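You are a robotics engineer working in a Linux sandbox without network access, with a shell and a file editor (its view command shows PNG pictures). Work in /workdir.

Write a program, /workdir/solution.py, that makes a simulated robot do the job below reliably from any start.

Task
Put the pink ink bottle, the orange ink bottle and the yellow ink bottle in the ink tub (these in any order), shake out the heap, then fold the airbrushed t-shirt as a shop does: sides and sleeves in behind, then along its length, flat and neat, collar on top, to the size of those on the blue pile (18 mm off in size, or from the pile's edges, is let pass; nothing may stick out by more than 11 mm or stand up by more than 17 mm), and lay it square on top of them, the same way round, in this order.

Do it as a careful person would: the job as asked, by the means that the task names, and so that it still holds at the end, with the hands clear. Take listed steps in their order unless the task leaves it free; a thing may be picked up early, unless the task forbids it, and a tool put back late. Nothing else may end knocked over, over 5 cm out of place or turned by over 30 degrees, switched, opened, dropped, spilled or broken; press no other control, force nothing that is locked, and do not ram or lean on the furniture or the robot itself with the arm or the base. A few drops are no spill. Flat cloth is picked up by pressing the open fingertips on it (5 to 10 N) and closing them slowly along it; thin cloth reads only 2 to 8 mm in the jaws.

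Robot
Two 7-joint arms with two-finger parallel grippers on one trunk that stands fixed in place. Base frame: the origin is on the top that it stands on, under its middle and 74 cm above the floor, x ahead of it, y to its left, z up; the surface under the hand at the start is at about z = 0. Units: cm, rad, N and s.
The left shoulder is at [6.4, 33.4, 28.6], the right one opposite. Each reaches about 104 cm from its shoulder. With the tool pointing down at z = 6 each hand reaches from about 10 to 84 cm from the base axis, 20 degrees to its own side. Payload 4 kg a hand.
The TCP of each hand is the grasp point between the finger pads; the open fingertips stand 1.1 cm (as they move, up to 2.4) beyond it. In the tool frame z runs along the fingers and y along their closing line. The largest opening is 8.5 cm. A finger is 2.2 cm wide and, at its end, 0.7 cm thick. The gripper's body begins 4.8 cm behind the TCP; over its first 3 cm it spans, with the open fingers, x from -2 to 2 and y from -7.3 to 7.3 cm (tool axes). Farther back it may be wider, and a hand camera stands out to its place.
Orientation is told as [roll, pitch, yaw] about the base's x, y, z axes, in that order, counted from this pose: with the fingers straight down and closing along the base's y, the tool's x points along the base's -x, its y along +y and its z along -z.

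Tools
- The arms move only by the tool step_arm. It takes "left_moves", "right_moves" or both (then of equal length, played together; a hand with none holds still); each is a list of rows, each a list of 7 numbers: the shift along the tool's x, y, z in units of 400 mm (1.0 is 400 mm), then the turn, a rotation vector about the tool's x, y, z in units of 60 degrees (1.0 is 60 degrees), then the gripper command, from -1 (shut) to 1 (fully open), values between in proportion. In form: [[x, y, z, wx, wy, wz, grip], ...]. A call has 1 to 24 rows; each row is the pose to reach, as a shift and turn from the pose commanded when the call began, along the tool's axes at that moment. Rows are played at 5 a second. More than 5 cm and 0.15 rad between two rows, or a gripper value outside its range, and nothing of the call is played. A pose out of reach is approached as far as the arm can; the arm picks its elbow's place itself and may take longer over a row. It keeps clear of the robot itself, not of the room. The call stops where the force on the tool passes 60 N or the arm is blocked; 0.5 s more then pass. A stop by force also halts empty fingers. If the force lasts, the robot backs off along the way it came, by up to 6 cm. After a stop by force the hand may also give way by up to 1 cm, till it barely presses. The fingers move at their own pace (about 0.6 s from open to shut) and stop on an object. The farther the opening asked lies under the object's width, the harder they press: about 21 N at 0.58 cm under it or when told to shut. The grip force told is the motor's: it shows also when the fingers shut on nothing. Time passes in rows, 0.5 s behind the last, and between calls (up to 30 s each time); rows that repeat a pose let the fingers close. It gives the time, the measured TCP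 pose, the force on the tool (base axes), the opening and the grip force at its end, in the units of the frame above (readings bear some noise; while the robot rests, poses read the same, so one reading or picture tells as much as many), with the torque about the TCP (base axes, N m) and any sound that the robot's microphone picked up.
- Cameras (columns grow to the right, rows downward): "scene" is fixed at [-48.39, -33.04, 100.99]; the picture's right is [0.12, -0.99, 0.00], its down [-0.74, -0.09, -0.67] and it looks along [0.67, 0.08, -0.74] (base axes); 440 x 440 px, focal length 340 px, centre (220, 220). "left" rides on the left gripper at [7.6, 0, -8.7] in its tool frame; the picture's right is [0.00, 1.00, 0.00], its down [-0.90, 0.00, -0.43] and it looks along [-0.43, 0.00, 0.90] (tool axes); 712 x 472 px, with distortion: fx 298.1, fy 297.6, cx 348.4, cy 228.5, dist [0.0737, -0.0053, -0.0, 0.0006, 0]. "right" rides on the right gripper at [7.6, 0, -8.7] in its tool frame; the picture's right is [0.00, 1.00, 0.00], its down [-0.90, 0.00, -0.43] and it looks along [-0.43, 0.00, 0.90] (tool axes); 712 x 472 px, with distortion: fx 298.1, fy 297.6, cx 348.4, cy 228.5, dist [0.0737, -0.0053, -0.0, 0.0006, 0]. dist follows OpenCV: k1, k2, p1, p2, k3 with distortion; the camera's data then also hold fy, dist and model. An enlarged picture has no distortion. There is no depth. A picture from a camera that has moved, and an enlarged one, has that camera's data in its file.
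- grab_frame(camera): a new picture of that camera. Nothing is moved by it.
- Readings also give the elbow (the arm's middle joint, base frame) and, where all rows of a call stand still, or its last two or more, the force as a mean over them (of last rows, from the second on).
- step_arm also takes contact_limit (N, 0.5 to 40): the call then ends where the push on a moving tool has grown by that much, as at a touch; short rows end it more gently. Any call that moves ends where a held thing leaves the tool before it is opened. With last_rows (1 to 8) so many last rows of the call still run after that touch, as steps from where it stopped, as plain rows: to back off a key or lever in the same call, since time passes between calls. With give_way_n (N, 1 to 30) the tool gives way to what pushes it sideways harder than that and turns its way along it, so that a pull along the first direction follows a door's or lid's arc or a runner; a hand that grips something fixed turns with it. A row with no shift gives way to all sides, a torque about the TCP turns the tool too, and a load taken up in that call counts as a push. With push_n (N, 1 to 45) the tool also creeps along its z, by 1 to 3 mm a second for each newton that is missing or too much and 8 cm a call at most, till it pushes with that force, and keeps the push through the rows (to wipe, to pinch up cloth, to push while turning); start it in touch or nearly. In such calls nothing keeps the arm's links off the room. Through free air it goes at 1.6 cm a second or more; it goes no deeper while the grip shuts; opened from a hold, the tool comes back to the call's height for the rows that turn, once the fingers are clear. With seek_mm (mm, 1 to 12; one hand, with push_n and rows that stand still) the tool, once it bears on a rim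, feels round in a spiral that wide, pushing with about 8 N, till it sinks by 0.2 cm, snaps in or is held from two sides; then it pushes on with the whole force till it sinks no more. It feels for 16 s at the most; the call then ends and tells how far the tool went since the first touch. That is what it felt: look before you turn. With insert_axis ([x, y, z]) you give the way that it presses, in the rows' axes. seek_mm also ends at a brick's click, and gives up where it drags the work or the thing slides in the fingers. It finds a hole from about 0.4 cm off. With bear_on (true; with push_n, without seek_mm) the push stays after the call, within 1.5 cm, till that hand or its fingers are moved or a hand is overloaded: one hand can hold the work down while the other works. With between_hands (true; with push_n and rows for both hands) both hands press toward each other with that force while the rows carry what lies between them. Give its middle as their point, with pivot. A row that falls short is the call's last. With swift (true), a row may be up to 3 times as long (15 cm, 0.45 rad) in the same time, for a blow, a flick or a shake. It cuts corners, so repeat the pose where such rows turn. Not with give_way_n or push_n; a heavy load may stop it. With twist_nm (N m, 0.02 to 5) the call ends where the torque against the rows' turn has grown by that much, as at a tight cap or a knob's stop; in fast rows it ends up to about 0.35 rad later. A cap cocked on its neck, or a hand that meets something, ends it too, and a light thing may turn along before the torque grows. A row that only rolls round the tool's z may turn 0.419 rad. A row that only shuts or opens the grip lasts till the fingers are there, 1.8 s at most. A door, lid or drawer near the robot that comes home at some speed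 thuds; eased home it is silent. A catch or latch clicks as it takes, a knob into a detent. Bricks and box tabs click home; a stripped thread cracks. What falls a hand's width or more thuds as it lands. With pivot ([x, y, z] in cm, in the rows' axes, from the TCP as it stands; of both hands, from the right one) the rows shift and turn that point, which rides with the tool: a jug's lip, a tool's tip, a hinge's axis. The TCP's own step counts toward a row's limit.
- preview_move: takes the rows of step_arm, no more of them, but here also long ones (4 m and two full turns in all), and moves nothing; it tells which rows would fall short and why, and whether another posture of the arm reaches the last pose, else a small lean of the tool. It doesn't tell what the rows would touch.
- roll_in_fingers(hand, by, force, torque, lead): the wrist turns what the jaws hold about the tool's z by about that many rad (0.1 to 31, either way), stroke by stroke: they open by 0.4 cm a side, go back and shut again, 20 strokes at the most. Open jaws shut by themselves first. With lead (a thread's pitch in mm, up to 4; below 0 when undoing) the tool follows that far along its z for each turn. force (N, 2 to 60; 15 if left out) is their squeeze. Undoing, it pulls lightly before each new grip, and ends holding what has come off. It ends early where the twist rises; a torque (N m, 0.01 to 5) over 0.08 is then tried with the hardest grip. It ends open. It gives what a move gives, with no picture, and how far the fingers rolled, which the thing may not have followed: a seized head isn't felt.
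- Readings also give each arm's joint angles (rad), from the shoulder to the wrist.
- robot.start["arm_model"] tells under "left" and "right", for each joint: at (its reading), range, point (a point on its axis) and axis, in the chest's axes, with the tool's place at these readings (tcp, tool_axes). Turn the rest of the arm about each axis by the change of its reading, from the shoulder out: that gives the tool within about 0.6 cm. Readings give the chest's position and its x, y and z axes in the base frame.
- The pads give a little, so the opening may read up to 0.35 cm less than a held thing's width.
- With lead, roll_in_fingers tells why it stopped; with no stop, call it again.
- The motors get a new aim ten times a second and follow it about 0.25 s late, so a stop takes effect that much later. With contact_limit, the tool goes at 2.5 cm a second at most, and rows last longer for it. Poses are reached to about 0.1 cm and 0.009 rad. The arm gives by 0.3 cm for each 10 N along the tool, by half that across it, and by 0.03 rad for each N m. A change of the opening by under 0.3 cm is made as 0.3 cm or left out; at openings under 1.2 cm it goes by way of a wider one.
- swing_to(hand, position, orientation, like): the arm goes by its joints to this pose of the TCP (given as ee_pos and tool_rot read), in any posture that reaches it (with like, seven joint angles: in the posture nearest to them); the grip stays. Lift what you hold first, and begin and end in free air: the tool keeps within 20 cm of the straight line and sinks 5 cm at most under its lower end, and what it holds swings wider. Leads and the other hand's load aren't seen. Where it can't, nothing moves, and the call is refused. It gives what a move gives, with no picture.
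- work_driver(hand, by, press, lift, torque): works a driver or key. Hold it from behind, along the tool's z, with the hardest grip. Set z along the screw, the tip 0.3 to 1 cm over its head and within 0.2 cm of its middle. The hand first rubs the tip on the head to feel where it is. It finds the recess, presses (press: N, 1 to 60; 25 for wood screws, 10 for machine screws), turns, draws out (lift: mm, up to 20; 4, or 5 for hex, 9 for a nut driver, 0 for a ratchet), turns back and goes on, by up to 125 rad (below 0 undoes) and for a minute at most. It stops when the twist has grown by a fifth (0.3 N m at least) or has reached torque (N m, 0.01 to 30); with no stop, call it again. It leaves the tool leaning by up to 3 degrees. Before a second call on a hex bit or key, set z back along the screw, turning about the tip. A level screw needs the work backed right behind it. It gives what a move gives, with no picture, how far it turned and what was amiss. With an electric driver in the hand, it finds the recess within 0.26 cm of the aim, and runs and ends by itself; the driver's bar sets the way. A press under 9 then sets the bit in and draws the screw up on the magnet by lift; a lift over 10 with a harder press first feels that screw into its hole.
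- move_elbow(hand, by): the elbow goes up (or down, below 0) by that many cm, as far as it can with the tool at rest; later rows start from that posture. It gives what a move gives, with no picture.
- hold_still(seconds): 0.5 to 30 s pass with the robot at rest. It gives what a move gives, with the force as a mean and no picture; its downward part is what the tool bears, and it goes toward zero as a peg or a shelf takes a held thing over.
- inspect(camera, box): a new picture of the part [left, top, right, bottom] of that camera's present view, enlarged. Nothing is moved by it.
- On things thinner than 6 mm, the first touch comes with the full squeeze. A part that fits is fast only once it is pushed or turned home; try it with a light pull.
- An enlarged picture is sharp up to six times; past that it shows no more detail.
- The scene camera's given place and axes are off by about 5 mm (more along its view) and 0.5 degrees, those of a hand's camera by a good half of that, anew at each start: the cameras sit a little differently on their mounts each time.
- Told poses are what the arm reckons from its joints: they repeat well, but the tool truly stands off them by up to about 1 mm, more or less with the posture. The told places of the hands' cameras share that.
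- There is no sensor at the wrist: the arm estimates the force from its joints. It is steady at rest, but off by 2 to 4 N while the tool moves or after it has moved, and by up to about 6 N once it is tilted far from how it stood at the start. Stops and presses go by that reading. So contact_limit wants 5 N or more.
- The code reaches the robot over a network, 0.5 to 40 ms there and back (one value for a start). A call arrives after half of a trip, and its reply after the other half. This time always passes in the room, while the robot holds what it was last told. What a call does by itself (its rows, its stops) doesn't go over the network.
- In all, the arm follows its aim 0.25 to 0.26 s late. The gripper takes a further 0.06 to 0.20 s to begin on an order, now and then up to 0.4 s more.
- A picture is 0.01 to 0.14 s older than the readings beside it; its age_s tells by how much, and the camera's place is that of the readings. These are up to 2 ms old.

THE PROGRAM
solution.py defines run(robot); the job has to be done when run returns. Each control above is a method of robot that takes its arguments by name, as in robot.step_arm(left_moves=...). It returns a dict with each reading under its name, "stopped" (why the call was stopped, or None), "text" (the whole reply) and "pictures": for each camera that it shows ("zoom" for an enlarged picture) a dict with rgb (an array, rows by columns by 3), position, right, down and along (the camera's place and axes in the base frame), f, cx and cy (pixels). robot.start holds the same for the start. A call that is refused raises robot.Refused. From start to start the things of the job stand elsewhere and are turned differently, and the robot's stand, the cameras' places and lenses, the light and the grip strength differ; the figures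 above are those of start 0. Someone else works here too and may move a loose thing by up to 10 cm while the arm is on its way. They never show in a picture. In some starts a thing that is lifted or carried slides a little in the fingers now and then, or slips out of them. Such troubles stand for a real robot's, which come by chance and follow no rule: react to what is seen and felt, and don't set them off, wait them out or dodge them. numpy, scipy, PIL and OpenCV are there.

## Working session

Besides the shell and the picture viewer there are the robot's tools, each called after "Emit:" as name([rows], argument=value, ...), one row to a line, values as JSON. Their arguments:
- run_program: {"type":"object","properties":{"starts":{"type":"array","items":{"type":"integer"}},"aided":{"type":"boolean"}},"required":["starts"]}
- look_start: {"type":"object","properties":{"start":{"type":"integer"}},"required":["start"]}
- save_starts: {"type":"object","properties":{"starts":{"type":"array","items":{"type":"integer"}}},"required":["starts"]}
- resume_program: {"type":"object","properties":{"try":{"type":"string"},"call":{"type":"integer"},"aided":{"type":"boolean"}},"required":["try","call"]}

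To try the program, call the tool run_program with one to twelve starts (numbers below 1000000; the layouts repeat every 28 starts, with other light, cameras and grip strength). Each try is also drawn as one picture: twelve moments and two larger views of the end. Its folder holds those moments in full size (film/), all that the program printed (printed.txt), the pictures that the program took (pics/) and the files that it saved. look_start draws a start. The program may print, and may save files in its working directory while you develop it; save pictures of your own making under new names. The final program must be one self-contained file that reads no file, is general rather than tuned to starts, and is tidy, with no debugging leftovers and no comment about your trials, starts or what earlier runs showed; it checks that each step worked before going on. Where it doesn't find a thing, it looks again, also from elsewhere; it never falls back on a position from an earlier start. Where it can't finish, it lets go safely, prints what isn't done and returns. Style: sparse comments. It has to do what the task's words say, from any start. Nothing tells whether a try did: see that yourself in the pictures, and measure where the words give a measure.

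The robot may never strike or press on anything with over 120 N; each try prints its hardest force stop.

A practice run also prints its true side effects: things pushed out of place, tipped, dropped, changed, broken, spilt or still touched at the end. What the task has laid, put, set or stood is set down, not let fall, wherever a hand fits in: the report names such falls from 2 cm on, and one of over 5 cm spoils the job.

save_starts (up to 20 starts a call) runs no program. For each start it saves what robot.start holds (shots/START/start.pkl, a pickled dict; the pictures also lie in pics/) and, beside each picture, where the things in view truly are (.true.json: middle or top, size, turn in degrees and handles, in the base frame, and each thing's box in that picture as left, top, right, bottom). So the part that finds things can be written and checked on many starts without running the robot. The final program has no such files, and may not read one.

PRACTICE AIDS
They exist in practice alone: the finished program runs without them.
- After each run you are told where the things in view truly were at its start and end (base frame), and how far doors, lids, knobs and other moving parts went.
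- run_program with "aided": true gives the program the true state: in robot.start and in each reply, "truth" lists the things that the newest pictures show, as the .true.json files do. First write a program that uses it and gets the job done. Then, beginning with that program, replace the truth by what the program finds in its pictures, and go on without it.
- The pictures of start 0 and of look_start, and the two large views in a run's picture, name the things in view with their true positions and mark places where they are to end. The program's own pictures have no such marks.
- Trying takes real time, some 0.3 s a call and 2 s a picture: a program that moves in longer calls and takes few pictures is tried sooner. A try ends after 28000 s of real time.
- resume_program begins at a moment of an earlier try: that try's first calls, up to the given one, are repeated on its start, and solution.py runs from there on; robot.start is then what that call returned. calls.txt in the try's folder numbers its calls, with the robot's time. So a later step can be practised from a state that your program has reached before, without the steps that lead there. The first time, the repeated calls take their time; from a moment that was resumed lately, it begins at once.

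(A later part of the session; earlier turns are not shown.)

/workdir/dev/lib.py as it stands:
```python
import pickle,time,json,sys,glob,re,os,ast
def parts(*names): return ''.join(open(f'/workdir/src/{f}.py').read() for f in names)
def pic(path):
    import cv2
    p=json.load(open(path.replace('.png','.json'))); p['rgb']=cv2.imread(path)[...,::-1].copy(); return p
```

```bash
cd /workdir; sed -n 290,540p src/p7*
```

```text
        tips = self.shirt.tips()
        if len(held) == 1:
            tips.sort(key=lambda tip: 25 * tip[2] - norm(tip[0] - held[0]))
        else:
            tips.sort(key=lambda tip: tip[2] + .2 * self.rng.random())
        return kind, self.line_lay(tips)

    def shake_out(self, again=False):
        held, history = [], []
        while not self.is_open() or again and not history:
            self.tick()
            try:
                kind, held = self.unfold_step(held, history)
                history.append(kind)
                self.note('did', kind)
            except Failed as trouble:
                self.note('trouble', trouble)
                self.recover()
                held = held if 'missed' in str(trouble) else []

    # ---- folding

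    def fold_line(self, side):
        y = side * (self.width / 2 + .2)
        return np.array([[2., y], [43.6, y]])

    def fold_holds(self, line):
        """Holds on the two ends of a line, each just inside the shirt's edge."""
        along = unit(line[1] - line[0])
        ends = [self.shirt.edge(point - 5 * way, way, 12) for point, way in zip(line, (-along, along))]
        if ends[0] is None or ends[1] is None:
            raise Failed('the shirt is out of shape')
        points = [ends[0] + 2. * along, ends[1] - 2.4 * along]
        self.note('fold points', points)
        return grips(self.room, points, [angle(along) + np.pi / 2] * 2, .2, V['fold_opening'])

    def plan_first_fold(self, side):
        line, far = self.fold_line(1), self.fold_line(-1)
        frame = lay_frame(*line)
        footprint = footprint_of(frame)
        later = [(to_local(frame, far), 0., .2, HANDS), (to_local(frame, far + [0, 15]), 0., 2, HANDS)]
        holds = self.fold_holds(to_world(self.match.frame, self.fold_line(side)))
        span = norm(np.subtract(*holds[0][1].values())[:2]) if holds else 0.
        lay = plan_lay(self.rig, self.reach, holds, 38., footprint, span, (side,), later)
        lay.score += 8 * sum(self.match.near(point * [1, side], 9) for point in (HEM_CORNER, SHOULDER_SEAM, SLEEVE_TIP))
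        return lay, footprint, span

    def first_fold(self):
        """Lifts the shirt by one fold line and lays it again, with that side and sleeve under it."""
        plan = self.best_of(self.plan_first_fold, [[1], [-1]])
        if not plan:
            raise Failed('the shirt cannot be folded where it lies')
        lay, footprint, span = plan
        self.note('fold1', lay.score, lay.frame, lay.way[0], span, lay.starts)
        self.take(lay)
        self.lay_down(lay, shake=V.get('shake1', False), span=V.get('span1') and span + V['span1'], stroke=1.5)
        self.look(to_world(lay.frame, np.vstack([footprint[:, :2], footprint[:, :2] * [1, -1]]) * 1.05 + [3, 0]))
        if self.match.score < 70 or self.match.print_seen < 70:
            raise Failed('the first fold went wrong')
        return 1 if perp(heading(self.match.frame[2])) @ heading(lay.frame[2]) > 0 else -1

    def edge_line(self, frame, side, length):
        """The straight line y = a x + b, in the frame, along the shirt's long edge on that side."""
        edge = [self.shirt.edge(to_world(frame, [x, 0.]), side * perp(heading(frame[2])), 20) for x in np.arange(3, length - 5, 1.)]
        edge = [point for point in edge if point is not None]
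        if len(edge) < 8:
            raise Failed('the shirt is out of shape')
        return np.polyfit(*to_local(frame, edge).T, 1)

    def second_fold(self, folded):
        """Lifts the other fold line in over the shirt, and tucks its side and sleeve under on the way back."""
        rig, frame = self.rig, self.match.frame
        slope, offset = self.edge_line(frame, folded, 48.)
        line = to_world(frame, [[x, slope * x + offset - folded * (self.width + .4)] for x in (2., 43.6)])
        inward = folded * perp(unit(line[1] - line[0]))
        rest = V['fold_opening'] / 2
        path = [(rest, 4), (rest + 1.5, 7), (8, 12.5), (16, 18.5), *V.get('down', [(11.5, 15.5), (7, 10.5), (rest + 1.5, 5)]), (rest + .3 - V.get('over', 0), 3.)]
        options = []
        for score, starts in self.fold_holds(line):
            keys = {hand: [s] + [changed(s, step * inward, z, 0.) for step, z in path] for hand, s in starts.items()}
            keys = with_leans(self.room, keys, (0, 1, -1))
            options.append((score + 2 * min(rig.margin(subdivide(keys)).min() - 2, 0), starts, keys))
        if not options:
            raise Failed('the second fold is out of reach')
        score, starts, keys = max(options, key=lambda option: option[0])
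        self.note('fold2', score, slope, offset, starts)
        self.approach(starts)
        self.pinch(starts, inward)
        rig.glide(rig.script(*starts).to({hand: k[1:5] for hand, k in keys.items()}, 3.))
        self.hanging()
        rig.glide(rig.script(*starts).to({hand: k[5:] for hand, k in keys.items()}, 2.))
        self.release(starts, -inward)
        self.look(to_world(frame, product([-3, 25, 53], [-14, 14])))
        return self.measure(frame, 48.)

    def measure(self, frame, length):
        """The folded shirt that lies about along the frame's x, as a block that points to its collar."""
        sides = np.array([self.edge_line(frame, side, length) for side in (1, -1)])
        slope, offset = sides.mean(0)
        frame = np.array([*to_world(frame, [0, offset]), frame[2] + np.arctan(slope)])
        local = to_local(frame, self.shirt.outline)
        inner = local[np.abs(local[:, 1]) < 8, 0]
        foot, collar = np.median(inner[inner < length / 2]), np.percentile(inner[inner > length / 2], 85)
        block = Block([*to_world(frame, [(foot + collar) / 2, 0]), frame[2]], [collar - foot, (sides[0] - sides[1]) @ [length / 2, 1]], 3.)
        self.note('measured', block.frame, block.size, 'taper', (sides[0] - sides[1])[0] * length, 'out', block.distance(self.shirt.outline).max())
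        return block

    def look_at_pile(self):
        pile = self.room.things['pile']
        return self.rig.look(at_height(to_world(pile.frame, 15 * product([-1, 0, 1], [-1, 0, 1])), 3.), [self.pile_hand])

    def see_pile(self):
        for _ in range(2):
            old = self.room.things['pile']
            pile, match = find_pile([self.look_at_pile()], old.xy)
            self.room.things['pile'] = pile
            if match > .5 and norm(pile.xy - old.xy) < 3:
                return pile
        raise Failed('the pile is not in sight')

    def shoulder_holds(self, strip, hands=HANDS):
        """Holds on both shoulders of the strip, the one at +y first, and how far they are from its hem."""
        along, points = heading(strip.frame[2]), []
        for side in (1, -1):
            edge = self.shirt.edge(to_world(strip.frame, [strip.size[0] / 2 - 9, side * V['hold_y']]), along, 12)
            if edge is None:
                raise Failed('the shirt is out of shape')
            points.append(edge - V['inset'] * along)
        holds = grips(self.room, points, [strip.frame[2]] * 2, .15, V['fold_opening'], hands, LAYER)
        return holds, to_local(strip.frame, points)[:, 0].mean() + strip.size[0] / 2

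    def plan_last_fold(self, strip, pile):
        """A lay by the shoulders: the lower half goes face down on the pile, the collar half back over it."""
        holds, drop = self.shoulder_holds(strip)
        hem, fold = pile.size[0] / 2 + V['hem'], -pile.size[0] / 2
        end, rest = pile.size[0] / 2 + V['collar'] - strip.size[0] + drop, drop - hem + fold
        way = np.array([[hem + 1, drop + 3], [hem, drop], [fold, rest], [fold + 2, rest - .5], [end - 5, 8.], [end - 1.2, 4.8], [end, 4.2]])
        way[:, 1] += pile.height - .2
        options = []
        for score, starts in holds:
            ends = {hand: to_world(pile.frame, [0, side * V['hold_y']]) for hand, side in zip(starts, (1, -1))}
            lay = Lay(starts, pile.frame, turn_between(starts, ends), drop, way)
            lay.score = score + lay.work_out(self.rig)
            options.append(lay)
        if not options or max(lay.score for lay in options) < -40:
            raise Failed('the shirt cannot be brought to the pile')
        return max(options, key=lambda lay: lay.score)

    def last_fold(self, lay):
        self.note('last', lay.score, lay.frame, lay.turn, lay.drop, lay.starts)
        self.take(lay)
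        self.lay_down(lay, shake=False, stroke=1.5)

    # ---- valley folds

    def edge_holds(self, edges, inward, opening, slack=.25, thick=0., hands=HANDS):
        """Holds with one finger on the bench beside each of these edge points, and the other on the cloth."""
        points = [edge + (opening / 2 - V.get('beside', .7)) * inward for edge in edges]
        return grips(self.room, points, [angle(inward)] * 2, slack, opening, hands, thick)

    def plan_turn_over(self, holds, crease, inward, peak, thick=0.):
        """The holds and keys that carry an edge over a crease (a point on it, and the way across it)."""
        options, turns = [], np.linspace(0, np.pi, 7)[1:]
        for score, starts in holds:
            keys = {}
            for hand, s in starts.items():
                shut = changed(closed_to(s, 0., inward), (0, 0, 1.3))
                radius = (crease - tips_of(shut)) @ inward
                keys[hand] = np.repeat(shut[None], len(turns) + 1, 0)
                keys[hand][1:, :2] += (radius * (1 - np.cos(turns)))[:, None] * inward
                keys[hand][1:, 2] = 3.2 + thick + peak * max(radius, 4.) * np.sin(turns)
            keys = with_leans(self.room, keys, (0,))
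            margin = self.rig.margin(subdivide(keys)).min()
            options.append((score + 2 * min(margin - 2, 0) - 99 * (margin < -.3), starts, keys))
        if not options or max(option[0] for option in options) < -40:
            raise Failed('that fold is out of reach')
        return max(options, key=lambda option: option[0])

    def turn_over(self, starts, keys, inward, least=.12):
        self.approach(starts)
        self.pinch(starts, inward, least=least)
        self.rig.glide(self.rig.script(*starts).to({hand: k[1:4] for hand, k in keys.items()}, 3.))
        self.hanging()
        self.rig.glide(self.rig.script(*starts).to({hand: k[4:] for hand, k in keys.items()}, 2.5))
        self.release(starts, inward, V.get('stroke', 3.))

    def side_fold(self, folded):
        frame = self.match.frame
        slope, offset = self.edge_line(frame, folded, 48.)
        crease = to_world(frame, [0, offset - folded * (self.width + V.get('side_loop', .3))])
        inward = folded * perp(heading(frame[2] + np.arctan(slope)))
        hem = self.shirt.edge(to_world(frame, [6, -folded * 13]), -heading(frame[2]), 12)
        tip = self.corner_at(SLEEVE_TIP * [1, -folded], 8.)[0]
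        along = heading(frame[2])
        edges = [self.shirt.edge(point, -inward, 12) for point in (hem + 1.8 * along, tip - 1.3 * along + 5 * inward)]
        score, starts, keys = self.plan_turn_over(self.edge_holds(edges, inward, 3.6), crease, inward, .7, .3)
        self.note('side', score, edges, starts, keys)
        self.turn_over(starts, keys, inward)
        self.look(to_world(frame, product([-3, 25, 53], [-14, 14])))
        return self.measure(frame, 48.)

    def end_edges(self, block, end, y):
        """The two points of the block's hem (-1) or collar (1) end at that distance from its middle line, +y first."""
        edges = [self.shirt.edge(to_world(block.frame, [end * (block.size[0] / 2 - 8), side * y]), end * heading(block.frame[2]), 12)
                 for side in (1, -1)]
        if edges[0] is None or edges[1] is None:
            raise Failed('the shirt is out of shape')
        return edges

    def length_fold(self, strip):
        along = heading(strip.frame[2])
        edges = self.end_edges(strip, -1, strip.size[1] / 2 - V.get('hem_y', 2.3))
        crease = to_world(strip.frame, [-V.get('len_loop', .9), 0])
        score, starts, keys = self.plan_turn_over(self.edge_holds(edges, along, 4., thick=.3), crease, along, .6, .7)
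        self.note('length', score, edges, starts, keys)
        self.turn_over(starts, keys, along)
        self.look(to_world(strip.frame, product([-5, 28], [-14, 14])))
        return self.measure(np.array([*strip.xy, strip.frame[2]]), 24.)

    def plan_onto_pile(self, packet, pile):
        """A lay by both shoulders, all layers, that turns the packet over."""
        along, y, opening = heading(packet.frame[2]), packet.size[1] / 2 - V.get('top_y', 2.6), V.get('top_opening', 5.4)
        edges = self.end_edges(packet, 1, y)
        drop = to_local(packet.frame, edges)[:, 0].mean() + packet.size[0] / 2 - opening + .7
        frame = np.array([*to_world(pile.frame, [drop - packet.size[0] / 2, 0]), pile.frame[2]])
        way = np.array([[-drop + 1, drop + 5], [-drop + 2, drop + 2.4], [-.62 * drop, .72 * drop + 2.4], [-.25 * drop, .3 * drop + 3], [-1.5, 4.6], [0, 3.8]])
        way[:, 1] += pile.height - .2
        options = []
        for score, starts in self.edge_holds(edges, -along, opening, V.get('top_slack', .3), V.get('top_step', 1.7)):
            ends = {hand: to_world(frame, [0, side * y]) for hand, side in zip(starts, (-1, 1))}
            lay = Lay(starts, frame, turn_between(starts, ends), drop + 2.4, way)
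            lay.score = score + lay.work_out(self.rig)
            options.append(lay)
        if not options or max(lay.score for lay in options) < -40:
            raise Failed('the shirt cannot be brought to the pile')
        return max(options, key=lambda lay: lay.score)

    def onto_pile(self, lay, packet):
        self.note('onto', lay.score, lay.frame, lay.turn, lay.drop, lay.starts)
        self.approach(lay.starts)
        self.pinch(lay.starts, -heading(packet.frame[2]), press=V.get('top_press', .3))
        self.lay_down(lay, shake=False, stroke=V.get('top_stroke', 4.))
```

```bash
cd /workdir; cat dev/mk.sh dev/h0.py dev/e9.py dev/e5.py dev/e8.py
```

```text
#!/bin/bash
# usage: mk.sh "starts list" limit parts...
cd /workdir; S=$1; L=$2; shift; shift
cat "$@" > solution.py; echo "STARTS=[$S]; LIMIT=$L" >> solution.py; python -m py_compile solution.py && wc -l solution.py
import os, re
class TimeUp(BaseException): pass
K = int(re.search(r'start(\d+)', os.getcwd()).group(1)); NP = [0]
def _note(self, *a): say('##', f'R={time.time()-T0:.0f}', *a)
def _tick(self):
    if time.time() - T0 > LIMIT: raise TimeUp()
Folder.note, Folder.tick = _note, _tick
def shirt_truth(rig):
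    t = truth(rig, 'airbrushed t-shirt'); return t[0] if t else None
def save(name, im): NP[0] += 1; cv2.imwrite(f'x{NP[0]:02d}_{name}.png', im[..., ::-1])
_look = Folder.look
def _look2(self, near):
    _look(self, near); t = shirt_truth(self.rig); m = self.match
    say('## LOOK', NP[0] + 1, f'call {NCALL[0]} area {self.shirt.area:.0f} score {m.score:.0f} print {m.print_seen:.0f} frame', m.frame, {k: t.get(k) for k in ('own_corners', 'neck', 'lies_open', 'top_z', 'size')} if t else None)
    save('look', draw(self.shirt, m, t if t and 'own_corners' in t else None, f'{K}.{NP[0]+1} {self.shirt.area:.0f} s{m.score:.0f} p{m.print_seen:.0f} R{time.time()-T0:.0f}'))
    dump(f'x{NP[0]:02d}', dict(outline=self.shirt.outline, printed=self.shirt.printed, frame=m.frame, truth=t, call=NCALL[0]))
Folder.look = _look2
def _hanging(self):
    save('hang', self.rig.view('scene').rgb)
Folder.hanging = _hanging
def flat(views, frame, name, text, z, size=(30, 18), cell=.1):
    local = product(np.arange(size[0], -size[0], -cell), np.arange(size[1], -size[1], -cell)).reshape(int(round(2 * size[0] / cell)), -1, 2)
    class G: xy = to_world(frame, local)
    M = Mosaic(G, views, z); im = np.stack([M(lambda w: w.rgb[..., k]) for k in range(3)], -1).astype(np.uint8).copy()
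    cv2.putText(im, f'{K} {name} {text}', (2, 14), 0, .45, (255, 255, 0), 1); save(name, im)
    dump(f'v{NP[0]:02d}', dict(frame=frame, views=[dict(rgb=v.rgb, position=v.position, right=v.axes[0], down=v.axes[1], along=v.axes[2], f=v.focal[0], fy=v.focal[1], cx=v.centre[0], cy=v.centre[1], dist=v.dist, hand=v.hand, hiders=v.hiders, colour=v.bench_colour) for v in views]))
def close_up(f, frame, name, z=.6, size=(30, 18)):
    t = shirt_truth(f.rig) or {}
    flat([v for v in f.shirt.views if v.hand], frame, name, f"top {t.get('top_z')}", z, size)
def side_view(f, xy, z, name):
    v = f.rig.view('scene'); uv = v.pixel(at_height(xy, z)); b = np.clip([uv[0] - 62, uv[1] - 62, uv[0] + 62, uv[1] + 62], 0, 439).astype(int).tolist()
    if b[2] - b[0] > 20 and b[3] - b[1] > 20:
        save(name, f.rig.call('inspect', camera='scene', box=b)['pictures']['zoom']['rgb'])
def zoom(f, xy, z, name, half=70):
    v = f.rig.view('scene'); uv = v.pixel(at_height(xy, z)); b = np.clip([uv[0] - half, uv[1] - half, uv[0] + half, uv[1] + half], 0, 439).astype(int).tolist()
    if b[2] - b[0] > 30 and b[3] - b[1] > 30: save(name, f.rig.call('inspect', camera='scene', box=b)['pictures']['zoom']['rgb'])
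def placed(f, pile, n=3):
    rig = f.rig; views = [f.look_at_pile()]; t = shirt_truth(rig) or {}
    say('## PLACED', NCALL[0], 'top', t.get('top_z'), 'corners', to_local(pile.frame, t['corners']).ravel(), 'own', to_local(pile.frame, t['own_corners'] + [t['neck']]).ravel(), [c[2] for c in t['own_corners'] + [t['neck']]], t['centre'][2], [(x['centre'], x['yaw']) for x in truth(rig, 'folded t-shirt')], pile.frame, pile.size)
    for _ in range(n - 1):
        views.append(rig.look(at_height(to_world(pile.frame, 13 * product([-1, 0, 1], [-1, 0, 1])), 5.), [f.pile_hand], avoid=[v.post for v in views], apart=16.))
    flat(views[:1], pile.frame, 'end', f"top {t.get('top_z')}", 6., (18, 18)); flat(views, pile.frame, 'all', '', 6., (18, 18))
    zoom(f, pile.xy, 5., 'side', 55)
def resumed(robot, near):
    rig = Rig(robot); d = pickle.load(open(f'/workdir/rooms/{K % 28}.pkl', 'rb')); T = {}
    for k, v in d.items():
        o = (Block if 'frame' in v else Lump).__new__(Block if 'frame' in v else Lump); o.__dict__.update(v); T[k] = o
    b = T.pop('bench'); rig.room = room = Room(b, [np.sign(to_local(b.frame, T['heap'].xy)[1])]); room.things.update(T)
    for i, k in zip(INKS, TUB_SPOTS): room.things[i] = standing(to_world(room.things['tub'].frame, k))
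    look = Folder.look; Folder.look = lambda s, n: None; f = Folder(rig); Folder.look = look
    f.look(near); return f
def stereo(f, frame, z, name, size=(16, 16)):
    rig = f.rig; best = None
    for hand in HANDS:
        az = azimuth(hand, frame[:2]); out, roll, up = product(np.arange(0, .9, .1), np.arange(-1.2, 1.3, .3), [24, 28, 32]).T
        s = state(np.zeros((len(out), 2)), 0., az + roll, out[:, None] * heading(az)); axes = tool_axes(s)
        look = axes @ unit(CAMERA_AXES[2] - .3 * CAMERA_AXES[1]); s[:, :3] = at_height(frame[:2], z) - up[:, None] * look - axes @ CAMERA_AT
        side = np.pad(4.5 * axes[:, :, 1], ((0, 0), (0, 4))); m = np.min([rig.room.margin(hand, s + k * side) for k in (-1, 1)], 0)
        sc = np.minimum(m, 3) - 6 * (1 + look[:, 2]) - .1 * up - 9 * (s[:, 2] < z + 8) - .01 * rig.effort(hand, s); i = sc.argmax()
        if best is None or sc[i] > best[0]: best = sc[i], hand, s[i], side[i]
    _, hand, s, side = best; rig.travel(hand, s - side, sight=at_height(to_world(frame, 10 * product([-1, 0, 1], [-1, 0, 1])), z + 8)); views = []
    for k in (-1, 0, 1):
        if k > -1: rig.play(rig.script(hand).to({hand: s + k * side}).wait(1))
        views.append(rig.view(hand))
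    t = shirt_truth(rig) or {}; flat([views[1], views[0], views[2]], frame, name, f"top {t.get('top_z')}", z, size)
def placed(f, pile):
    rig = f.rig; stereo(f, pile.frame, 6., 'end'); t = shirt_truth(rig) or {}
    say('## PLACED', NCALL[0], 'top', t.get('top_z'), 'corners', to_local(pile.frame, t['corners']).ravel(), 'own', to_local(pile.frame, t['own_corners'] + [t['neck']]).ravel(), [c[2] for c in t['own_corners'] + [t['neck']]], t['centre'][2], [(x['centre'], x['yaw']) for x in truth(rig, 'folded t-shirt')], pile.frame, pile.size)
    flat([f.look_at_pile()], pile.frame, 'far', '', 5., (18, 18)); zoom(f, pile.xy, 5., 'side', 55)
def _hang2(self):
    a = self.rig.aim; zoom(self, middle(a), max(a['left'][2], a['right'][2]) - 10, 'hang', 70)
Folder.hanging = _hang2
def run(robot):
    try:
        frame = np.array([45.93, -.48, .58]); f = resumed(robot, to_world(frame, product([-5, 28], [-14, 14]))); rig = f.rig
        packet = f.measure(frame, 24.)
        pile = f.see_pile(); f.room.things['pile'] = Block(pile.frame, pile.size - 8, pile.height)
        xy = to_world(packet.frame, [-8.5, 10.6]); s = max(grips(f.room, [xy], [packet.frame[2]], .01, 3.5, ['left']), key=lambda o: o[0])[1]['left']
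        f.approach({'left': s})
        for k in (0, 2, 9.5):
            p = changed(s, k * heading(packet.frame[2]))
            rig.play(rig.script('left').to({'left': [changed(p, (0, 0, 4.5)), changed(p, (0, 0, 1.5))]}).by((0, 0, -1.), step=.5).wait(3))
            rig.play(rig.script('left').by((0, 0, 4)))
        rig.play(rig.script('left').by((0, 0, 9), opening=OPEN)); stereo(f, packet.frame, 2., 'pressed')
        starts = max(grips(f.room, to_world(packet.frame, [[-5, 7.5], [-5, -7.5]]), [packet.frame[2]] * 2, .5, 7.), key=lambda o: o[0])[1]
        f.approach(starts); rig.play(rig.script(*starts).to({h: changed(s, (0, 0, 2.5)) for h, s in starts.items()}).by((0, 0, -1.6), step=.5).wait(1))
        d = -17 * heading(packet.frame[2] + .25); rig.play(rig.script(*starts).by(d, step=2.)); rig.play(rig.script(*starts).by((0, 0, 9), opening=OPEN))
        frame[:2] += d; f.look(to_world(frame, product([-5, 28], [-14, 14]))); packet = f.measure(frame, 24.); stereo(f, packet.frame, 2., 'dragged')
        f.onto_pile(f.plan_onto_pile(packet, pile), packet); placed(f, pile)
    except Exception as e:
        say(traceback.format_exc()); print('error', repr(e)[:150])
import os, re
class TimeUp(BaseException): pass
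K = int(re.search(r'start(\d+)', os.getcwd()).group(1)); NP = [0]
def _note(self, *a): say('##', f'R={time.time()-T0:.0f}', *a)
def _tick(self):
    if time.time() - T0 > LIMIT: raise TimeUp()
Folder.note, Folder.tick = _note, _tick
def shirt_truth(rig):
    t = truth(rig, 'airbrushed t-shirt'); return t[0] if t else None
def save(name, im): NP[0] += 1; cv2.imwrite(f'x{NP[0]:02d}_{name}.png', im[..., ::-1])
_look = Folder.look
def _look2(self, near):
    _look(self, near); t = shirt_truth(self.rig); m = self.match
    say('## LOOK', NP[0] + 1, f'call {NCALL[0]} area {self.shirt.area:.0f} score {m.score:.0f} print {m.print_seen:.0f} frame', m.frame, {k: t.get(k) for k in ('own_corners', 'neck', 'lies_open', 'top_z', 'size')} if t else None)
    save('look', draw(self.shirt, m, t if t and 'own_corners' in t else None, f'{K}.{NP[0]+1} {self.shirt.area:.0f} s{m.score:.0f} p{m.print_seen:.0f} R{time.time()-T0:.0f}'))
    dump(f'x{NP[0]:02d}', dict(outline=self.shirt.outline, printed=self.shirt.printed, frame=m.frame, truth=t, call=NCALL[0]))
Folder.look = _look2
def _hanging(self):
    save('hang', self.rig.view('scene').rgb)
Folder.hanging = _hanging
def flat(views, frame, name, text, z, size=(30, 18), cell=.1):
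    local = product(np.arange(size[0], -size[0], -cell), np.arange(size[1], -size[1], -cell)).reshape(int(round(2 * size[0] / cell)), -1, 2)
    class G: xy = to_world(frame, local)
    M = Mosaic(G, views, z); im = np.stack([M(lambda w: w.rgb[..., k]) for k in range(3)], -1).astype(np.uint8).copy()
    cv2.putText(im, f'{K} {name} {text}', (2, 14), 0, .45, (255, 255, 0), 1); save(name, im)
    dump(f'v{NP[0]:02d}', dict(frame=frame, views=[dict(rgb=v.rgb, position=v.position, right=v.axes[0], down=v.axes[1], along=v.axes[2], f=v.focal[0], fy=v.focal[1], cx=v.centre[0], cy=v.centre[1], dist=v.dist, hand=v.hand, hiders=v.hiders, colour=v.bench_colour) for v in views]))
def close_up(f, frame, name, z=.6, size=(30, 18)):
    t = shirt_truth(f.rig) or {}
    flat([v for v in f.shirt.views if v.hand], frame, name, f"top {t.get('top_z')}", z, size)
def side_view(f, xy, z, name):
    v = f.rig.view('scene'); uv = v.pixel(at_height(xy, z)); b = np.clip([uv[0] - 62, uv[1] - 62, uv[0] + 62, uv[1] + 62], 0, 439).astype(int).tolist()
    if b[2] - b[0] > 20 and b[3] - b[1] > 20:
        save(name, f.rig.call('inspect', camera='scene', box=b)['pictures']['zoom']['rgb'])
def placed(f, pile, view):
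    t = shirt_truth(f.rig) or {}; p = [x for x in f.rig.reading.get('truth', []) if 'pile' in x['name']]
    say('## PLACED', NCALL[0], t, p, pile.frame, pile.size)
    flat([view], pile.frame, 'end', f"top {t.get('top_z')}", 4.6, (18, 18))
    save('endraw', view.rgb)
    v2 = f.rig.look(at_height(to_world(pile.frame, 15 * product([-1, 0, 1], [-1, 0, 1])), 3.), [f.pile_hand], avoid=[view.post], apart=35.)
    save('endraw2', v2.rgb); flat([v2], pile.frame, 'end2', '', 4.6, (18, 18))
def run(robot):
    rig = Rig(robot)
    V.update(VARIANTS[STARTS.index(K) % len(VARIANTS)] if K in STARTS else {}); say('## V', V)
    try:
        look_round(rig)
        say('## THINGS', {k: (v.xy.round(1).tolist()) for k, v in rig.room.things.items()})
        dump('room', {k: v.__dict__ for k, v in [*rig.room.things.items(), ('bench', rig.room.bench)]})
        try: tidy_bottles(rig)
        except Failed as e: say('## BOTTLES FAILED', e)
        say('## BOTTLES DONE', f'R={time.time()-T0:.0f}', NCALL[0])
        f = Folder(rig); again = False
        while True:
            f.shake_out(again); say('## OPEN', NCALL[0]); again = True
            close_up(f, np.array([*to_world(f.match.frame, [24, 0]), f.match.frame[2]]), 'f0', size=(30, 30))
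            try:
                try: side = f.first_fold(); say('## FOLD1', NCALL[0])
                finally: close_up(f, np.array([*to_world(f.match.frame, [24, 0]), f.match.frame[2]]), 'f1', size=(30, 30))
                shirt = f.second_fold(side); say('## FOLD2', NCALL[0]); close_up(f, shirt.frame, 'f2')
                if V['half'] != 'one':
                    n = NCALL[0]
                    try: shirt = f.half_fold(shirt); say('## FOLD3', NCALL[0]); close_up(f, shirt.frame, 'f3', 1., (18, 18))
                    except Failed as e:
                        if NCALL[0] > n: raise
                        say('## no half fold', e); V['half'] = 'one'
                pile = f.see_pile(); flat([rig.view(f.pile_hand)], pile.frame, 'pile', '', 3.8, (18, 18))
                placed(f, pile, f.onto_pile(shirt, pile, V['half'])); print('placed')
                break
            except Failed as e:
                say('## fold trouble', e); f.tick(); f.recover()
    except TimeUp: say('## TIME UP'); print('time up')
    except Exception as e:
        say(traceback.format_exc()); print('error', repr(e)[:150])
VARIANTS = [dict(open=100, **o) for o in (dict(half='edge'), dict(half='collar', direct=True), dict(half='edge', direct=True, sweep=0.), dict(half='collar', span1=1., direct=True), dict(half='collar', sweep=0.), dict(half='edge', sweep=3., direct=True),
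    dict(), dict(direct=True, sweep=0.), dict(direct=True, span1=1.), dict(direct=True, sweep=3.), dict(direct=True, fold_opening=3.), dict(direct=True, shake1=True, span1=1.))]
def _hang2(self):
    a = self.rig.aim; zoom(self, middle(a), max(a['left'][2], a['right'][2]) / 2, 'hang', 75)
Folder.hanging = _hang2
def flip(f, strip, side):
    across = side * perp(heading(strip.frame[2]))
    edges = [f.shirt.edge(to_world(strip.frame, [x - strip.size[0] / 2, side * 5.]), across, 12) for x in (2.2, 43.)]
    holds = f.edge_holds(edges, -across, 4., thick=.2)
    frame = lay_frame(*f.fold_line(1)); footprint = footprint_of(frame)
    later = [(to_local(frame, [[1.8, -16], [35.7, -25]]), 0., .25, HANDS), (to_local(frame, [[1.5, 8.5], [1.5, -8.5]]), np.pi / 2, .25, HANDS),
             (to_local(frame, [[45, 8.5], [45, -8.5]]), np.pi / 2, .25, HANDS)]
    lay = plan_lay(f.rig, f.reach, holds, 38., footprint, 40.8, (-side,), later)
    return lay, footprint, across
def run(robot):
    try:
        frame = np.array([42.22, 17.53, -3.55]); f = resumed(robot, to_world(frame, product([-27, 0, 27], [-14, 14])))
        strip = f.measure(np.array([*to_world(frame, [-24, 0]), frame[2]]), 48.)
        lay, footprint, across = f.best_of(lambda s: flip(f, strip, s), [[1], [-1]])
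        say('flip', lay.score, lay.frame, lay.way, lay.starts)
        f.approach(lay.starts); f.pinch(lay.starts, -across); f.lay_down(lay, shake=False, stroke=1.5)
        f.look(to_world(lay.frame, np.vstack([footprint[:, :2], footprint[:, :2] * [1, -1]]) * 1.05 + [3, 0]))
        m = f.match.frame; close_up(f, np.array([*to_world(m, [24, 0]), m[2]]), 'f1', size=(30, 30)); say('## CP1', NCALL[0], m)
        strip = f.side_fold(1 if perp(heading(m[2])) @ heading(lay.frame[2]) > 0 else -1); close_up(f, strip.frame, 'f2'); zoom(f, strip.xy, 1., 'f2z'); say('## CP2', NCALL[0], strip.frame)
        packet = f.length_fold(strip); close_up(f, packet.frame, 'f3', 1.2, (18, 18)); zoom(f, packet.xy, 1., 'f3z', 50); say('## CP3', NCALL[0], packet.frame)
        pile = f.see_pile()
        f.onto_pile(f.plan_onto_pile(packet, pile), packet); placed(f, pile, 2)
    except Exception as e:
        say(traceback.format_exc()); print('error', repr(e)[:150])
```

```bash
cd /workdir; ls runs | tail -20; ls runs/015_start24 runs/015_start24/* | head -70; cat dev/xlog.py dev/show.py dev/stereo.py; cat dev/t_all.py
```

```text
008_start5
008_start8
009_start10
009_start11
009_start12
009_start15
009_start16
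009_start18
009_start19
009_start21
009_start22
009_start6
009_start7
009_start9
010_start6
011_start12
012_start24
013_start24
014_start24
015_start24
runs/015_start24/calls.txt
runs/015_start24/film.png
runs/015_start24/log.txt
runs/015_start24/printed.txt
runs/015_start24/solution.py
runs/015_start24/v02.pkl
runs/015_start24/v04.pkl
runs/015_start24/v06.pkl
runs/015_start24/v07.pkl
runs/015_start24/x01.pkl
runs/015_start24/x01_look.png
runs/015_start24/x02_pressed.png
runs/015_start24/x03.pkl
runs/015_start24/x03_look.png
runs/015_start24/x04_dragged.png
runs/015_start24/x05_hang.png
runs/015_start24/x06_end.png
runs/015_start24/x07_far.png
runs/015_start24/x08_side.png

runs/015_start24:
calls.txt
film
film.png
log.txt
pics
printed.txt
solution.py
v02.pkl
v04.pkl
v06.pkl
v07.pkl
x01.pkl
x01_look.png
x02_pressed.png
x03.pkl
x03_look.png
x04_dragged.png
x05_hang.png
x06_end.png
x07_far.png
x08_side.png

runs/015_start24/film:
00_600s.png
01_609s.png
02_609s.png
03_642s.png
04_642s.png
05_659s.png
06_659s.png
07_685s.png
08_685s.png
09_708s.png
10_708s.png
11_708s.png

runs/015_start24/pics:
308_zoom.json
308_zoom.png
310_left.json
310_left.png
311_scene.json
311_scene.png
313_left.json
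313_left.png
325_left.json
325_left.png
327_left.json
327_left.png

import time, json, pickle, traceback, sys
T0 = time.time()
LOGF = None
def say(*a):
    global LOGF
    if LOGF is None: LOGF = open('log.txt', 'a')
    np.set_printoptions(precision=2, suppress=True, linewidth=200)
    print(*a, file=LOGF, flush=True)
_call = Rig.call
NCALL = [0]
def _logged(self, tool, **a):
    r = _call(self, tool, **a); NCALL[0] += 1; l = self.reading
    n = max([len(v) for k, v in a.items() if k.endswith('_moves')] + [0])
    o = {k: v for k, v in a.items() if not k.endswith('_moves') and k not in ('like', 'orientation', 'position')}
    hs = [h for h in HANDS if h + '_moves' in a or a.get('hand') == h]
    say(f"[{NCALL[0]} t={l['t']:.1f} R={time.time()-T0:.0f}] {tool[:4]} {n or ''} {o or ''}", *[f"|{h[0]} {l[h+'_ee_pos']} F{l[h+'_force']} w{l[h+'_width']}" for h in hs], ('STOP ' + r['stopped'][:110]) if r.get('stopped') else '')
    tx = r.get('text', '')
    if any(w in tx for w in ('short', 'sound', 'thud', 'reach')): say('   TEXT', ' | '.join(x for x in tx.split('\n') if any(w in x for w in ('short', 'sound', 'thud', 'reach')))[:300])
    return r
Rig.call = _logged
def truth(rig, name):
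    return [t for t in rig.reading.get('truth', []) if t['name'] == name]
def dump(name, obj):
    pickle.dump(obj, open(name + '.pkl', 'wb'))
import sys,glob,cv2,numpy as np
d=sys.argv[1]; H=int(sys.argv[2]) if len(sys.argv)>2 else 400; skip=sys.argv[3].split(',') if len(sys.argv)>3 else ['look']
fs=[f for f in sorted(glob.glob(f'/workdir/runs/{d}/x*.png')) if not any(k in f for k in skip)]
rows=[[]]; W=1700
for f in fs:
    i=cv2.imread(f); i=cv2.resize(i,(int(i.shape[1]*H/i.shape[0]),H),interpolation=cv2.INTER_AREA); cv2.putText(i,f.split('/')[-1][1:-4],(2,H-6),0,.5,(0,255,255),1)
    if sum(x.shape[1] for x in rows[-1])+i.shape[1]>W: rows.append([])
    rows[-1].append(i)
rows=[np.hstack(r) for r in rows]; w=max(r.shape[1] for r in rows)
cv2.imwrite('/tmp/a.png',np.vstack([np.pad(r,((0,0),(0,w-r.shape[1]),(0,0))) for r in rows]))
import sys; sys.path.insert(0,'/workdir/dev')
from lib import *
exec(parts('p1_geom','p2_vision'))
def load(f):
    d=pickle.load(open(f,'rb')); vs=[]
    for v in d['views']:
        w=View(v,v['hand'],v['colour']); w.hiders=v['hiders']; vs.append(w)
    return d['frame'],vs
def sweep(frame,vs,z0,z1,size=(16,16),cell=.08,dz=.1,win=.55):
    local=product(np.arange(size[0],-size[0],-cell),np.arange(size[1],-size[1],-cell)).reshape(int(round(2*size[0]/cell)),-1,2); xy=to_world(frame,local)
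    zs=np.arange(z0,z1,dz); G=lambda a,s:cv2.GaussianBlur(a,(0,0),s/cell); cost=[]
    grey=[np.log(v.rgb.astype(np.float32).sum(-1)+10) for v in vs]
    seen=[v.sees(at_height(xy,(z0+z1)/2)) for v in vs]
    for z in zs:
        P=at_height(xy,z); ims=[]
        for v,g in zip(vs,grey):
            uv=v.pixel(P).astype(np.float32); i=cv2.remap(g,uv[...,0],uv[...,1],cv2.INTER_CUBIC); i=G(i,.07)-G(i,.5); ims.append(i/np.sqrt(G(i*i,win)+1e-6))
        c=0;n=1e-6
        for a,b in itertools.combinations(range(len(vs)),2): m=seen[a]&seen[b]; c=c+G(ims[a]*ims[b],win)*m; n=n+m
        cost.append(c/n)
    cost=np.array(cost); Z=zs[cost.argmax(0)]; C=cost.max(0)
    return local,ndimage.median_filter(Z,5),C,xy
def picture(frame,vs,z0,z1,base,size=(16,16)):
    local,Z,C,xy=sweep(frame,vs,z0,z1,size); v=vs[0]; uv=v.pixel(at_height(xy,Z)).astype(np.float32); o=cv2.remap(v.rgb,uv[...,0],uv[...,1],cv2.INTER_LINEAR)[...,::-1].copy()
    h=cv2.applyColorMap(np.clip((Z-base)/4.5*255,0,255).astype(np.uint8),cv2.COLORMAP_TURBO); h[C<.25]=0
    for i in range(25,Z.shape[0],50):
        for j in range(25,Z.shape[1],50):
            if C[i,j]>.25: cv2.putText(h,f'{Z[i,j]-base:.1f}',(j-12,i+4),0,.38,(255,255,255),1)
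    return np.hstack([o,h])
if __name__=='__main__':
    ims=[]
    for a in sys.argv[1:]:
        f,base,*sz=a.split(':'); base=float(base); frame,vs=load('/workdir/runs/'+f+'.pkl'); print(f,len(vs),[v.position.round() for v in vs])
        ims.append(picture(frame,vs,-.5,base+6,base,(int(sz[0]),16) if sz else (16,16)))
    cv2.imwrite('/tmp/a.png',np.vstack(ims))
import sys; sys.path.insert(0,'/workdir/dev')
from rep import *
def table(room,grid,hand,tilt,N=24):
    near=(room.bench.distance(grid.xy)<4)&(norm(grid.xy-SHOULDER[hand][:2])<98); xy=grid.xy[near]; az=azimuth(hand,xy); out=np.full((N,)+near.shape,-30.)
    leans=np.arange(-.75,.76,.15)[:,None,None]
    for k in range(N):
        c=k*2*np.pi/N; best=-30
        for flip in (0,np.pi):
            yaw=az+wrap(c+np.pi/2+flip-az); L=leans*heading(yaw)+tilt*heading(c)
            s=state(xy-2.2*L,2.5,yaw,L,4.5); m=room.margin(hand,s)
            best=np.maximum(best,(np.minimum(m,6)+3*np.minimum(m-1,0)-7*np.abs(leans[...,0])-.5*np.abs(yaw-az)).max(0))
        out[k][near]=np.maximum(best,-30)
    return out
def look(T,grid,xy,c,slack):
    N=len(T); i=(xy-grid.origin)/grid.cell; best=-30
    for t in np.linspace(-slack,slack,3):
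        k=((c+t)*N/2/np.pi)%N
        best=np.maximum(best,ndimage.map_coordinates(np.concatenate([T,T[:1]]),[k+0*i[...,0],i[...,0],i[...,1]],order=1,cval=-30)-2.5*abs(t))
    return best
for s in map(int,sys.argv[1:]):
    rig,f=folder(None,s); room=rig.room; reach=f.reach; t0=time.time(); fn=f'/tmp/tab{s}.pkl'; grid=Grid(room.bench.corners(),6,4.)
    if not os.path.exists(fn): pickle.dump({(h,t):table(room,grid,h,t) for h in HANDS for t in (.06,.31)},open(fn,'wb'))
    T=pickle.load(open(fn,'rb')); pile=room.things['pile']
    F=reach.frames; P=lambda x,y:to_world(F,[x,y]); th=F[:,2]
    def pair(a,b,c,tilt,slack,first):
        o=OTHER[first]; u=uncrossed(*((a,b) if first=='left' else (b,a)))
        if c is None: return np.min([reach.of(first,a),reach.of(o,b),u+4],0)
        return np.min([look(T[first,tilt],grid,a,c,slack),look(T[o,tilt],grid,b,c,slack),u+4],0)
    res=[]
    for sg in (1,-1):
        pts=PATTERN.outline[::4].copy(); pts[:,1]=np.minimum(pts[:,1],11)*sg; pts=np.vstack([pts,product([10,25,40],[-8,0,8])])
        fit=np.min([reach.free(P(*p))+(3 if abs(p[1])>18 else 0) for p in pts],0)+4
        lay=np.max([np.min([pair(P(2,sg*11),P(43.6,sg*11),None,0,0,h)]+[np.minimum(reach.of(h,P(2,sg*(11-r)),z),reach.of(OTHER[h],P(43.6,sg*(11-r)),z)) for r,z in ((20,19),(36,42))]+[reach.tall(P(x,-sg*25))+2 for x in (2,12,23,33,44)],0) for h in HANDS],0)
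        side=np.max([np.minimum(pair(P(1.8,-sg*16),P(35.7,-sg*25),th+sg*np.pi/2,.06,.4,h),pair(P(1.8,-sg*8),P(35.7,sg),None,0,0,h)) for h in HANDS],0)
        H=np.max([np.minimum(pair(P(1.3,8.7),P(1.3,-8.7),th,.06,.4,h),pair(P(43,8.7),P(43,-8.7),None,0,0,h)) for h in HANDS],0)
        H2=np.max([np.minimum(pair(P(1.3,8.7),P(1.3,-8.7),th,.06,.4,h),pair(P(26,8.7),P(26,-8.7),None,0,0,h)) for h in HANDS],0)
        first='right' if pile.frame[2]!=99 and (perp(heading(pile.frame[2]))@[0,1])>0 else 'left'
        G=pair(P(44.5,9.3),P(44.5,-9.3),th+np.pi,.31,.4,first)
        res.append(np.column_stack([F,np.full(len(F),sg),fit,lay,side,H,H2,G]))
    R=np.vstack(res); print('==',s,f'{time.time()-t0:.0f}s','shoulders',rig.tab(SHOULDER['left']),rig.tab(SHOULDER['right']))
    for name,cols in (('lay+side',[4,5,6]),('+H',[4,5,6,7]),('+H2',[4,5,6,8]),('+H+G',[4,5,6,7,9])):
        sc=R[:,cols].min(1); i=sc.argmax(); print(f'{name:9s} best {sc[i]:5.1f} n>1 {(sc>1).sum():4d} hem',rig.tab(R[i,:2]),'collar',rig.tab(to_world(R[i,:3],[48,0])),R[i,3:])
```

```bash
cd /workdir; cat shots/24/pics/000_scene.true.json 2>/dev/null | head -c 3500; ls shots | head -40; cat dev/rep.py dev/fake.py
```

```text
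{"time_s": 0.0, "things": [{"name": "pink ink bottle", "centre": [28.6, -13.3, 5.0], "size": [3.6, 3.6, 9.9], "yaw": 35.0, "tilt": 0, "foot_top_z": [0.0, 9.9], "box": [137, 261, 151, 288]}, {"name": "ink tub inside", "top": [13.2, -17.6, 0.4], "size": [14.0, 12.0], "yaw": 52.0}, {"name": "orange ink bottle", "centre": [25.0, -8.2, 5.0], "size": [3.6, 3.6, 9.9], "yaw": 24.0, "tilt": 0, "foot_top_z": [0.0, 9.9], "box": [152, 251, 165, 278]}, {"name": "yellow ink bottle", "centre": [16.5, -1.3, 5.0], "size": [3.6, 3.6, 9.9], "yaw": 59.0, "tilt": 0, "foot_top_z": [0.0, 9.9], "box": [170, 233, 181, 258]}, {"name": "airbrushed t-shirt", "centre": [42.4, 62.4, 3.2], "corners": [[45.5, 52.5, 0.2], [53.0, 63.3, 3.3], [43.8, 74.0, 1.4], [31.2, 55.1, 0.6]], "top_z": 8.6, "own_corners": [[43.8, 68.4, 0.2], [41.0, 61.3, 0.1], [32.4, 57.2, 0.8], [35.9, 66.1, 1.3]], "lies_open": 0.19, "neck": [31.6, 56.9, 0.4], "box": [327, 249, 404, 295]}, {"name": "folded t-shirt", "centre": [66.2, 34.1, 3.1], "size": [21.5, 24.4, 2.1], "yaw": 56.0, "tilt": 0, "foot_top_z": [2.1, 4.1], "box": [285, 308, 367, 395]}, {"name": "folded t-shirt", "centre": [64.5, 34.0, 1.0], "size": [21.5, 24.4, 2.1], "yaw": 54.0, "tilt": 0, "foot_top_z": [-0.2, 2.2], "box": [281, 310, 353, 397]}]}0
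1
10
11
12
13
14
15
16
17
18
19
2
20
21
22
23
24
25
26
27
3
4
5
6
7
8
9
"""replay of logged looks"""
import sys; sys.path.insert(0,'/workdir/dev')
from lib import *
exec(parts(*sorted(f[:-3] for f in os.listdir('/workdir/src') if f.endswith('.py')))); exec(open('/workdir/dev/off.py').read())
np.set_printoptions(precision=1,suppress=True,linewidth=200)
def shirt_of(d):
    g=Grid(d['outline'],20,.3); m=cv2.fillPoly(np.zeros(g.xy.shape[:2],np.uint8),[np.round((d['outline']-g.origin)/g.cell)[:,::-1].astype(np.int32)],1)>0
    sh=Shirt.__new__(Shirt); Shape.__init__(sh,g,m); sp=product(*(np.arange(a,b,2.) for a,b in zip(sh.outline.min(0),sh.outline.max(0)))); sh.samples=sp[sh.depth(sp)>0]; sh.printed=d['printed']; return sh
def looks(run,s):
    for f in sorted(glob.glob(f'/workdir/runs/{run}_start{s}/x[0-9]*.pkl')):
        d=pickle.load(open(f,'rb')); d['name']=f'{s}.{int(os.path.basename(f)[1:3])}'; d['png']=f.replace('.pkl','_look.png'); yield d
def folder(run,s):
    class R: start=pickle.load(open(f'/workdir/shots/{s%28}/start.pkl','rb'))
    rig=Rig(R); d=pickle.load(open(f'/workdir/runs/{run}_start{s}/room.pkl' if run else f'/workdir/rooms/{s}.pkl','rb')); T={}
    for k,v in d.items():
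        o=(Block if 'frame' in v else Lump).__new__(Block if 'frame' in v else Lump); o.__dict__.update(v); T[k]=o
    b=T.pop('bench'); side=np.sign(to_local(b.frame,T['heap'].xy)[1]); rig.room=room=Room(b,[side]); room.things.update(T)
    for i,k in zip(INKS,TUB_SPOTS): room.things[i]=standing(to_world(room.things['tub'].frame,k))
    heap=room.things['heap'].xy; l=heading(b.frame[2]); l=l*np.sign((heap-b.xy)@l); n=perp(heading(b.frame[2]))*side; o=b.xy+l*b.size[0]/2+n*b.size[1]/2
    rig.W=lambda a,bb:o-a*l-bb*n; rig.tab=lambda p:np.stack([(o-np.asarray(p)[...,:2])@l,(o-np.asarray(p)[...,:2])@n],-1); rig.l=l
    Folder.look=lambda s,n:None; Folder.note=lambda s,*a:None
    return rig,Folder(rig)
def overlay(d,m=None,marks=(),text='',cell=240):
    im=cv2.imread(d['png'])[...,::-1].copy(); c=(d['outline'].max(0)+d['outline'].min(0))/2; n=im.shape[0]
    im=cv2.medianBlur(im,5)
    def dot(p,col,r=0): i=n-1-((np.array(p[:2])-c+36)/.3).round().astype(int); cv2.circle(im,(int(i[1]),int(i[0])),r,col,-1)
    if m is not None:
        for p,f in zip(to_world(m.frame,PATTERN.outline),m.fits): dot(p,(0,255,0) if f>.5 else (255,255,255),int(f>.5))
    t=d['truth']
    if t:
        for k,p in enumerate(t['own_corners']+[t['neck']]): dot(p,[(0,0,0),(0,0,0),(255,255,0),(255,255,0),(255,0,255)][k],2)
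    for p in marks: dot(p,(255,0,0),4)
    im[:15]=0; cv2.putText(im,d['name']+' '+text,(2,11),0,.4,(255,255,0),1); return im
"""kinematic stand-in for catching Python errors"""
import pickle, json, sys, os, numpy as np, time
from scipy.spatial.transform import Rotation
class Refused(Exception): pass
class Fake:
    Refused = Refused
    def __init__(s, k):
        s.start = pickle.load(open(f'/workdir/shots/{k}/start.pkl', 'rb'))
        T = {}
        for c in ('scene', 'left', 'right'):
            for x in json.load(open(f'/workdir/shots/{k}/pics/000_{c}.true.json'))['things']: T[x['name']] = x
        s.start['truth'] = list(T.values())
        s.r = {a: b for a, b in s.start.items() if a != 'pictures'}; s.r['stopped'] = None
    def axes(s, h): return Rotation.from_euler('xyz', s.r[h + '_tool_rot']).as_matrix() * [-1, 1, -1]
    def step_arm(s, **a):
        for h in ('left', 'right'):
            if h + '_moves' in a:
                m = np.array(a[h + '_moves']); assert 1 <= len(m) <= 24
                k = 3 if a.get('swift') else 1
                R = Rotation.from_rotvec(np.vstack([[0, 0, 0], m[:, 3:6] * np.pi / 3]))
                d = np.linalg.norm(np.diff(np.vstack([[0, 0, 0], m[:, :3] * 40]), axis=0), axis=1).max(); t = (R[:-1].inv() * R[1:]).magnitude().max()
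                if d > 5 * k or t > .15 * k: raise Refused(f'row too long {d} {t}')
                A = s.axes(h)
                s.r[h + '_ee_pos'] = (np.array(s.r[h + '_ee_pos']) + A @ m[-1, :3] * 40).round(2).tolist()
                s.r[h + '_tool_rot'] = Rotation.from_matrix(A @ R[-1].as_matrix() * [-1, 1, -1]).as_euler('xyz').tolist()
                s.r[h + '_width'] = max(round((m[-1, 6] + 1) * 4.25, 2), .4); n = len(m)
        s.r['t'] += .2 * n + .5
        return dict(s.r)
    def swing_to(s, hand, position, orientation, like=None):
        s.r[hand+"_ee_pos"]=position; s.r[hand+"_tool_rot"]=orientation; return dict(s.r)
    def hold_still(s, seconds): s.r['t'] += seconds; return dict(s.r)
    def grab_frame(s, camera): return dict(s.r, pictures={camera: s.start['pictures'][camera]})
    def inspect(s, camera, box): return dict(s.r, pictures={'zoom': s.start['pictures'][camera]})
if __name__ == '__main__':
    k = int(sys.argv[1]); d = f'/tmp/fake_start{k}'; os.makedirs(d, exist_ok=True); os.chdir(d)
    if os.path.exists('log.txt'): os.remove('log.txt')
    g = {}; exec(compile(open('/workdir/solution.py').read(), 'solution.py', 'exec'), g); g['run'](Fake(k))
```

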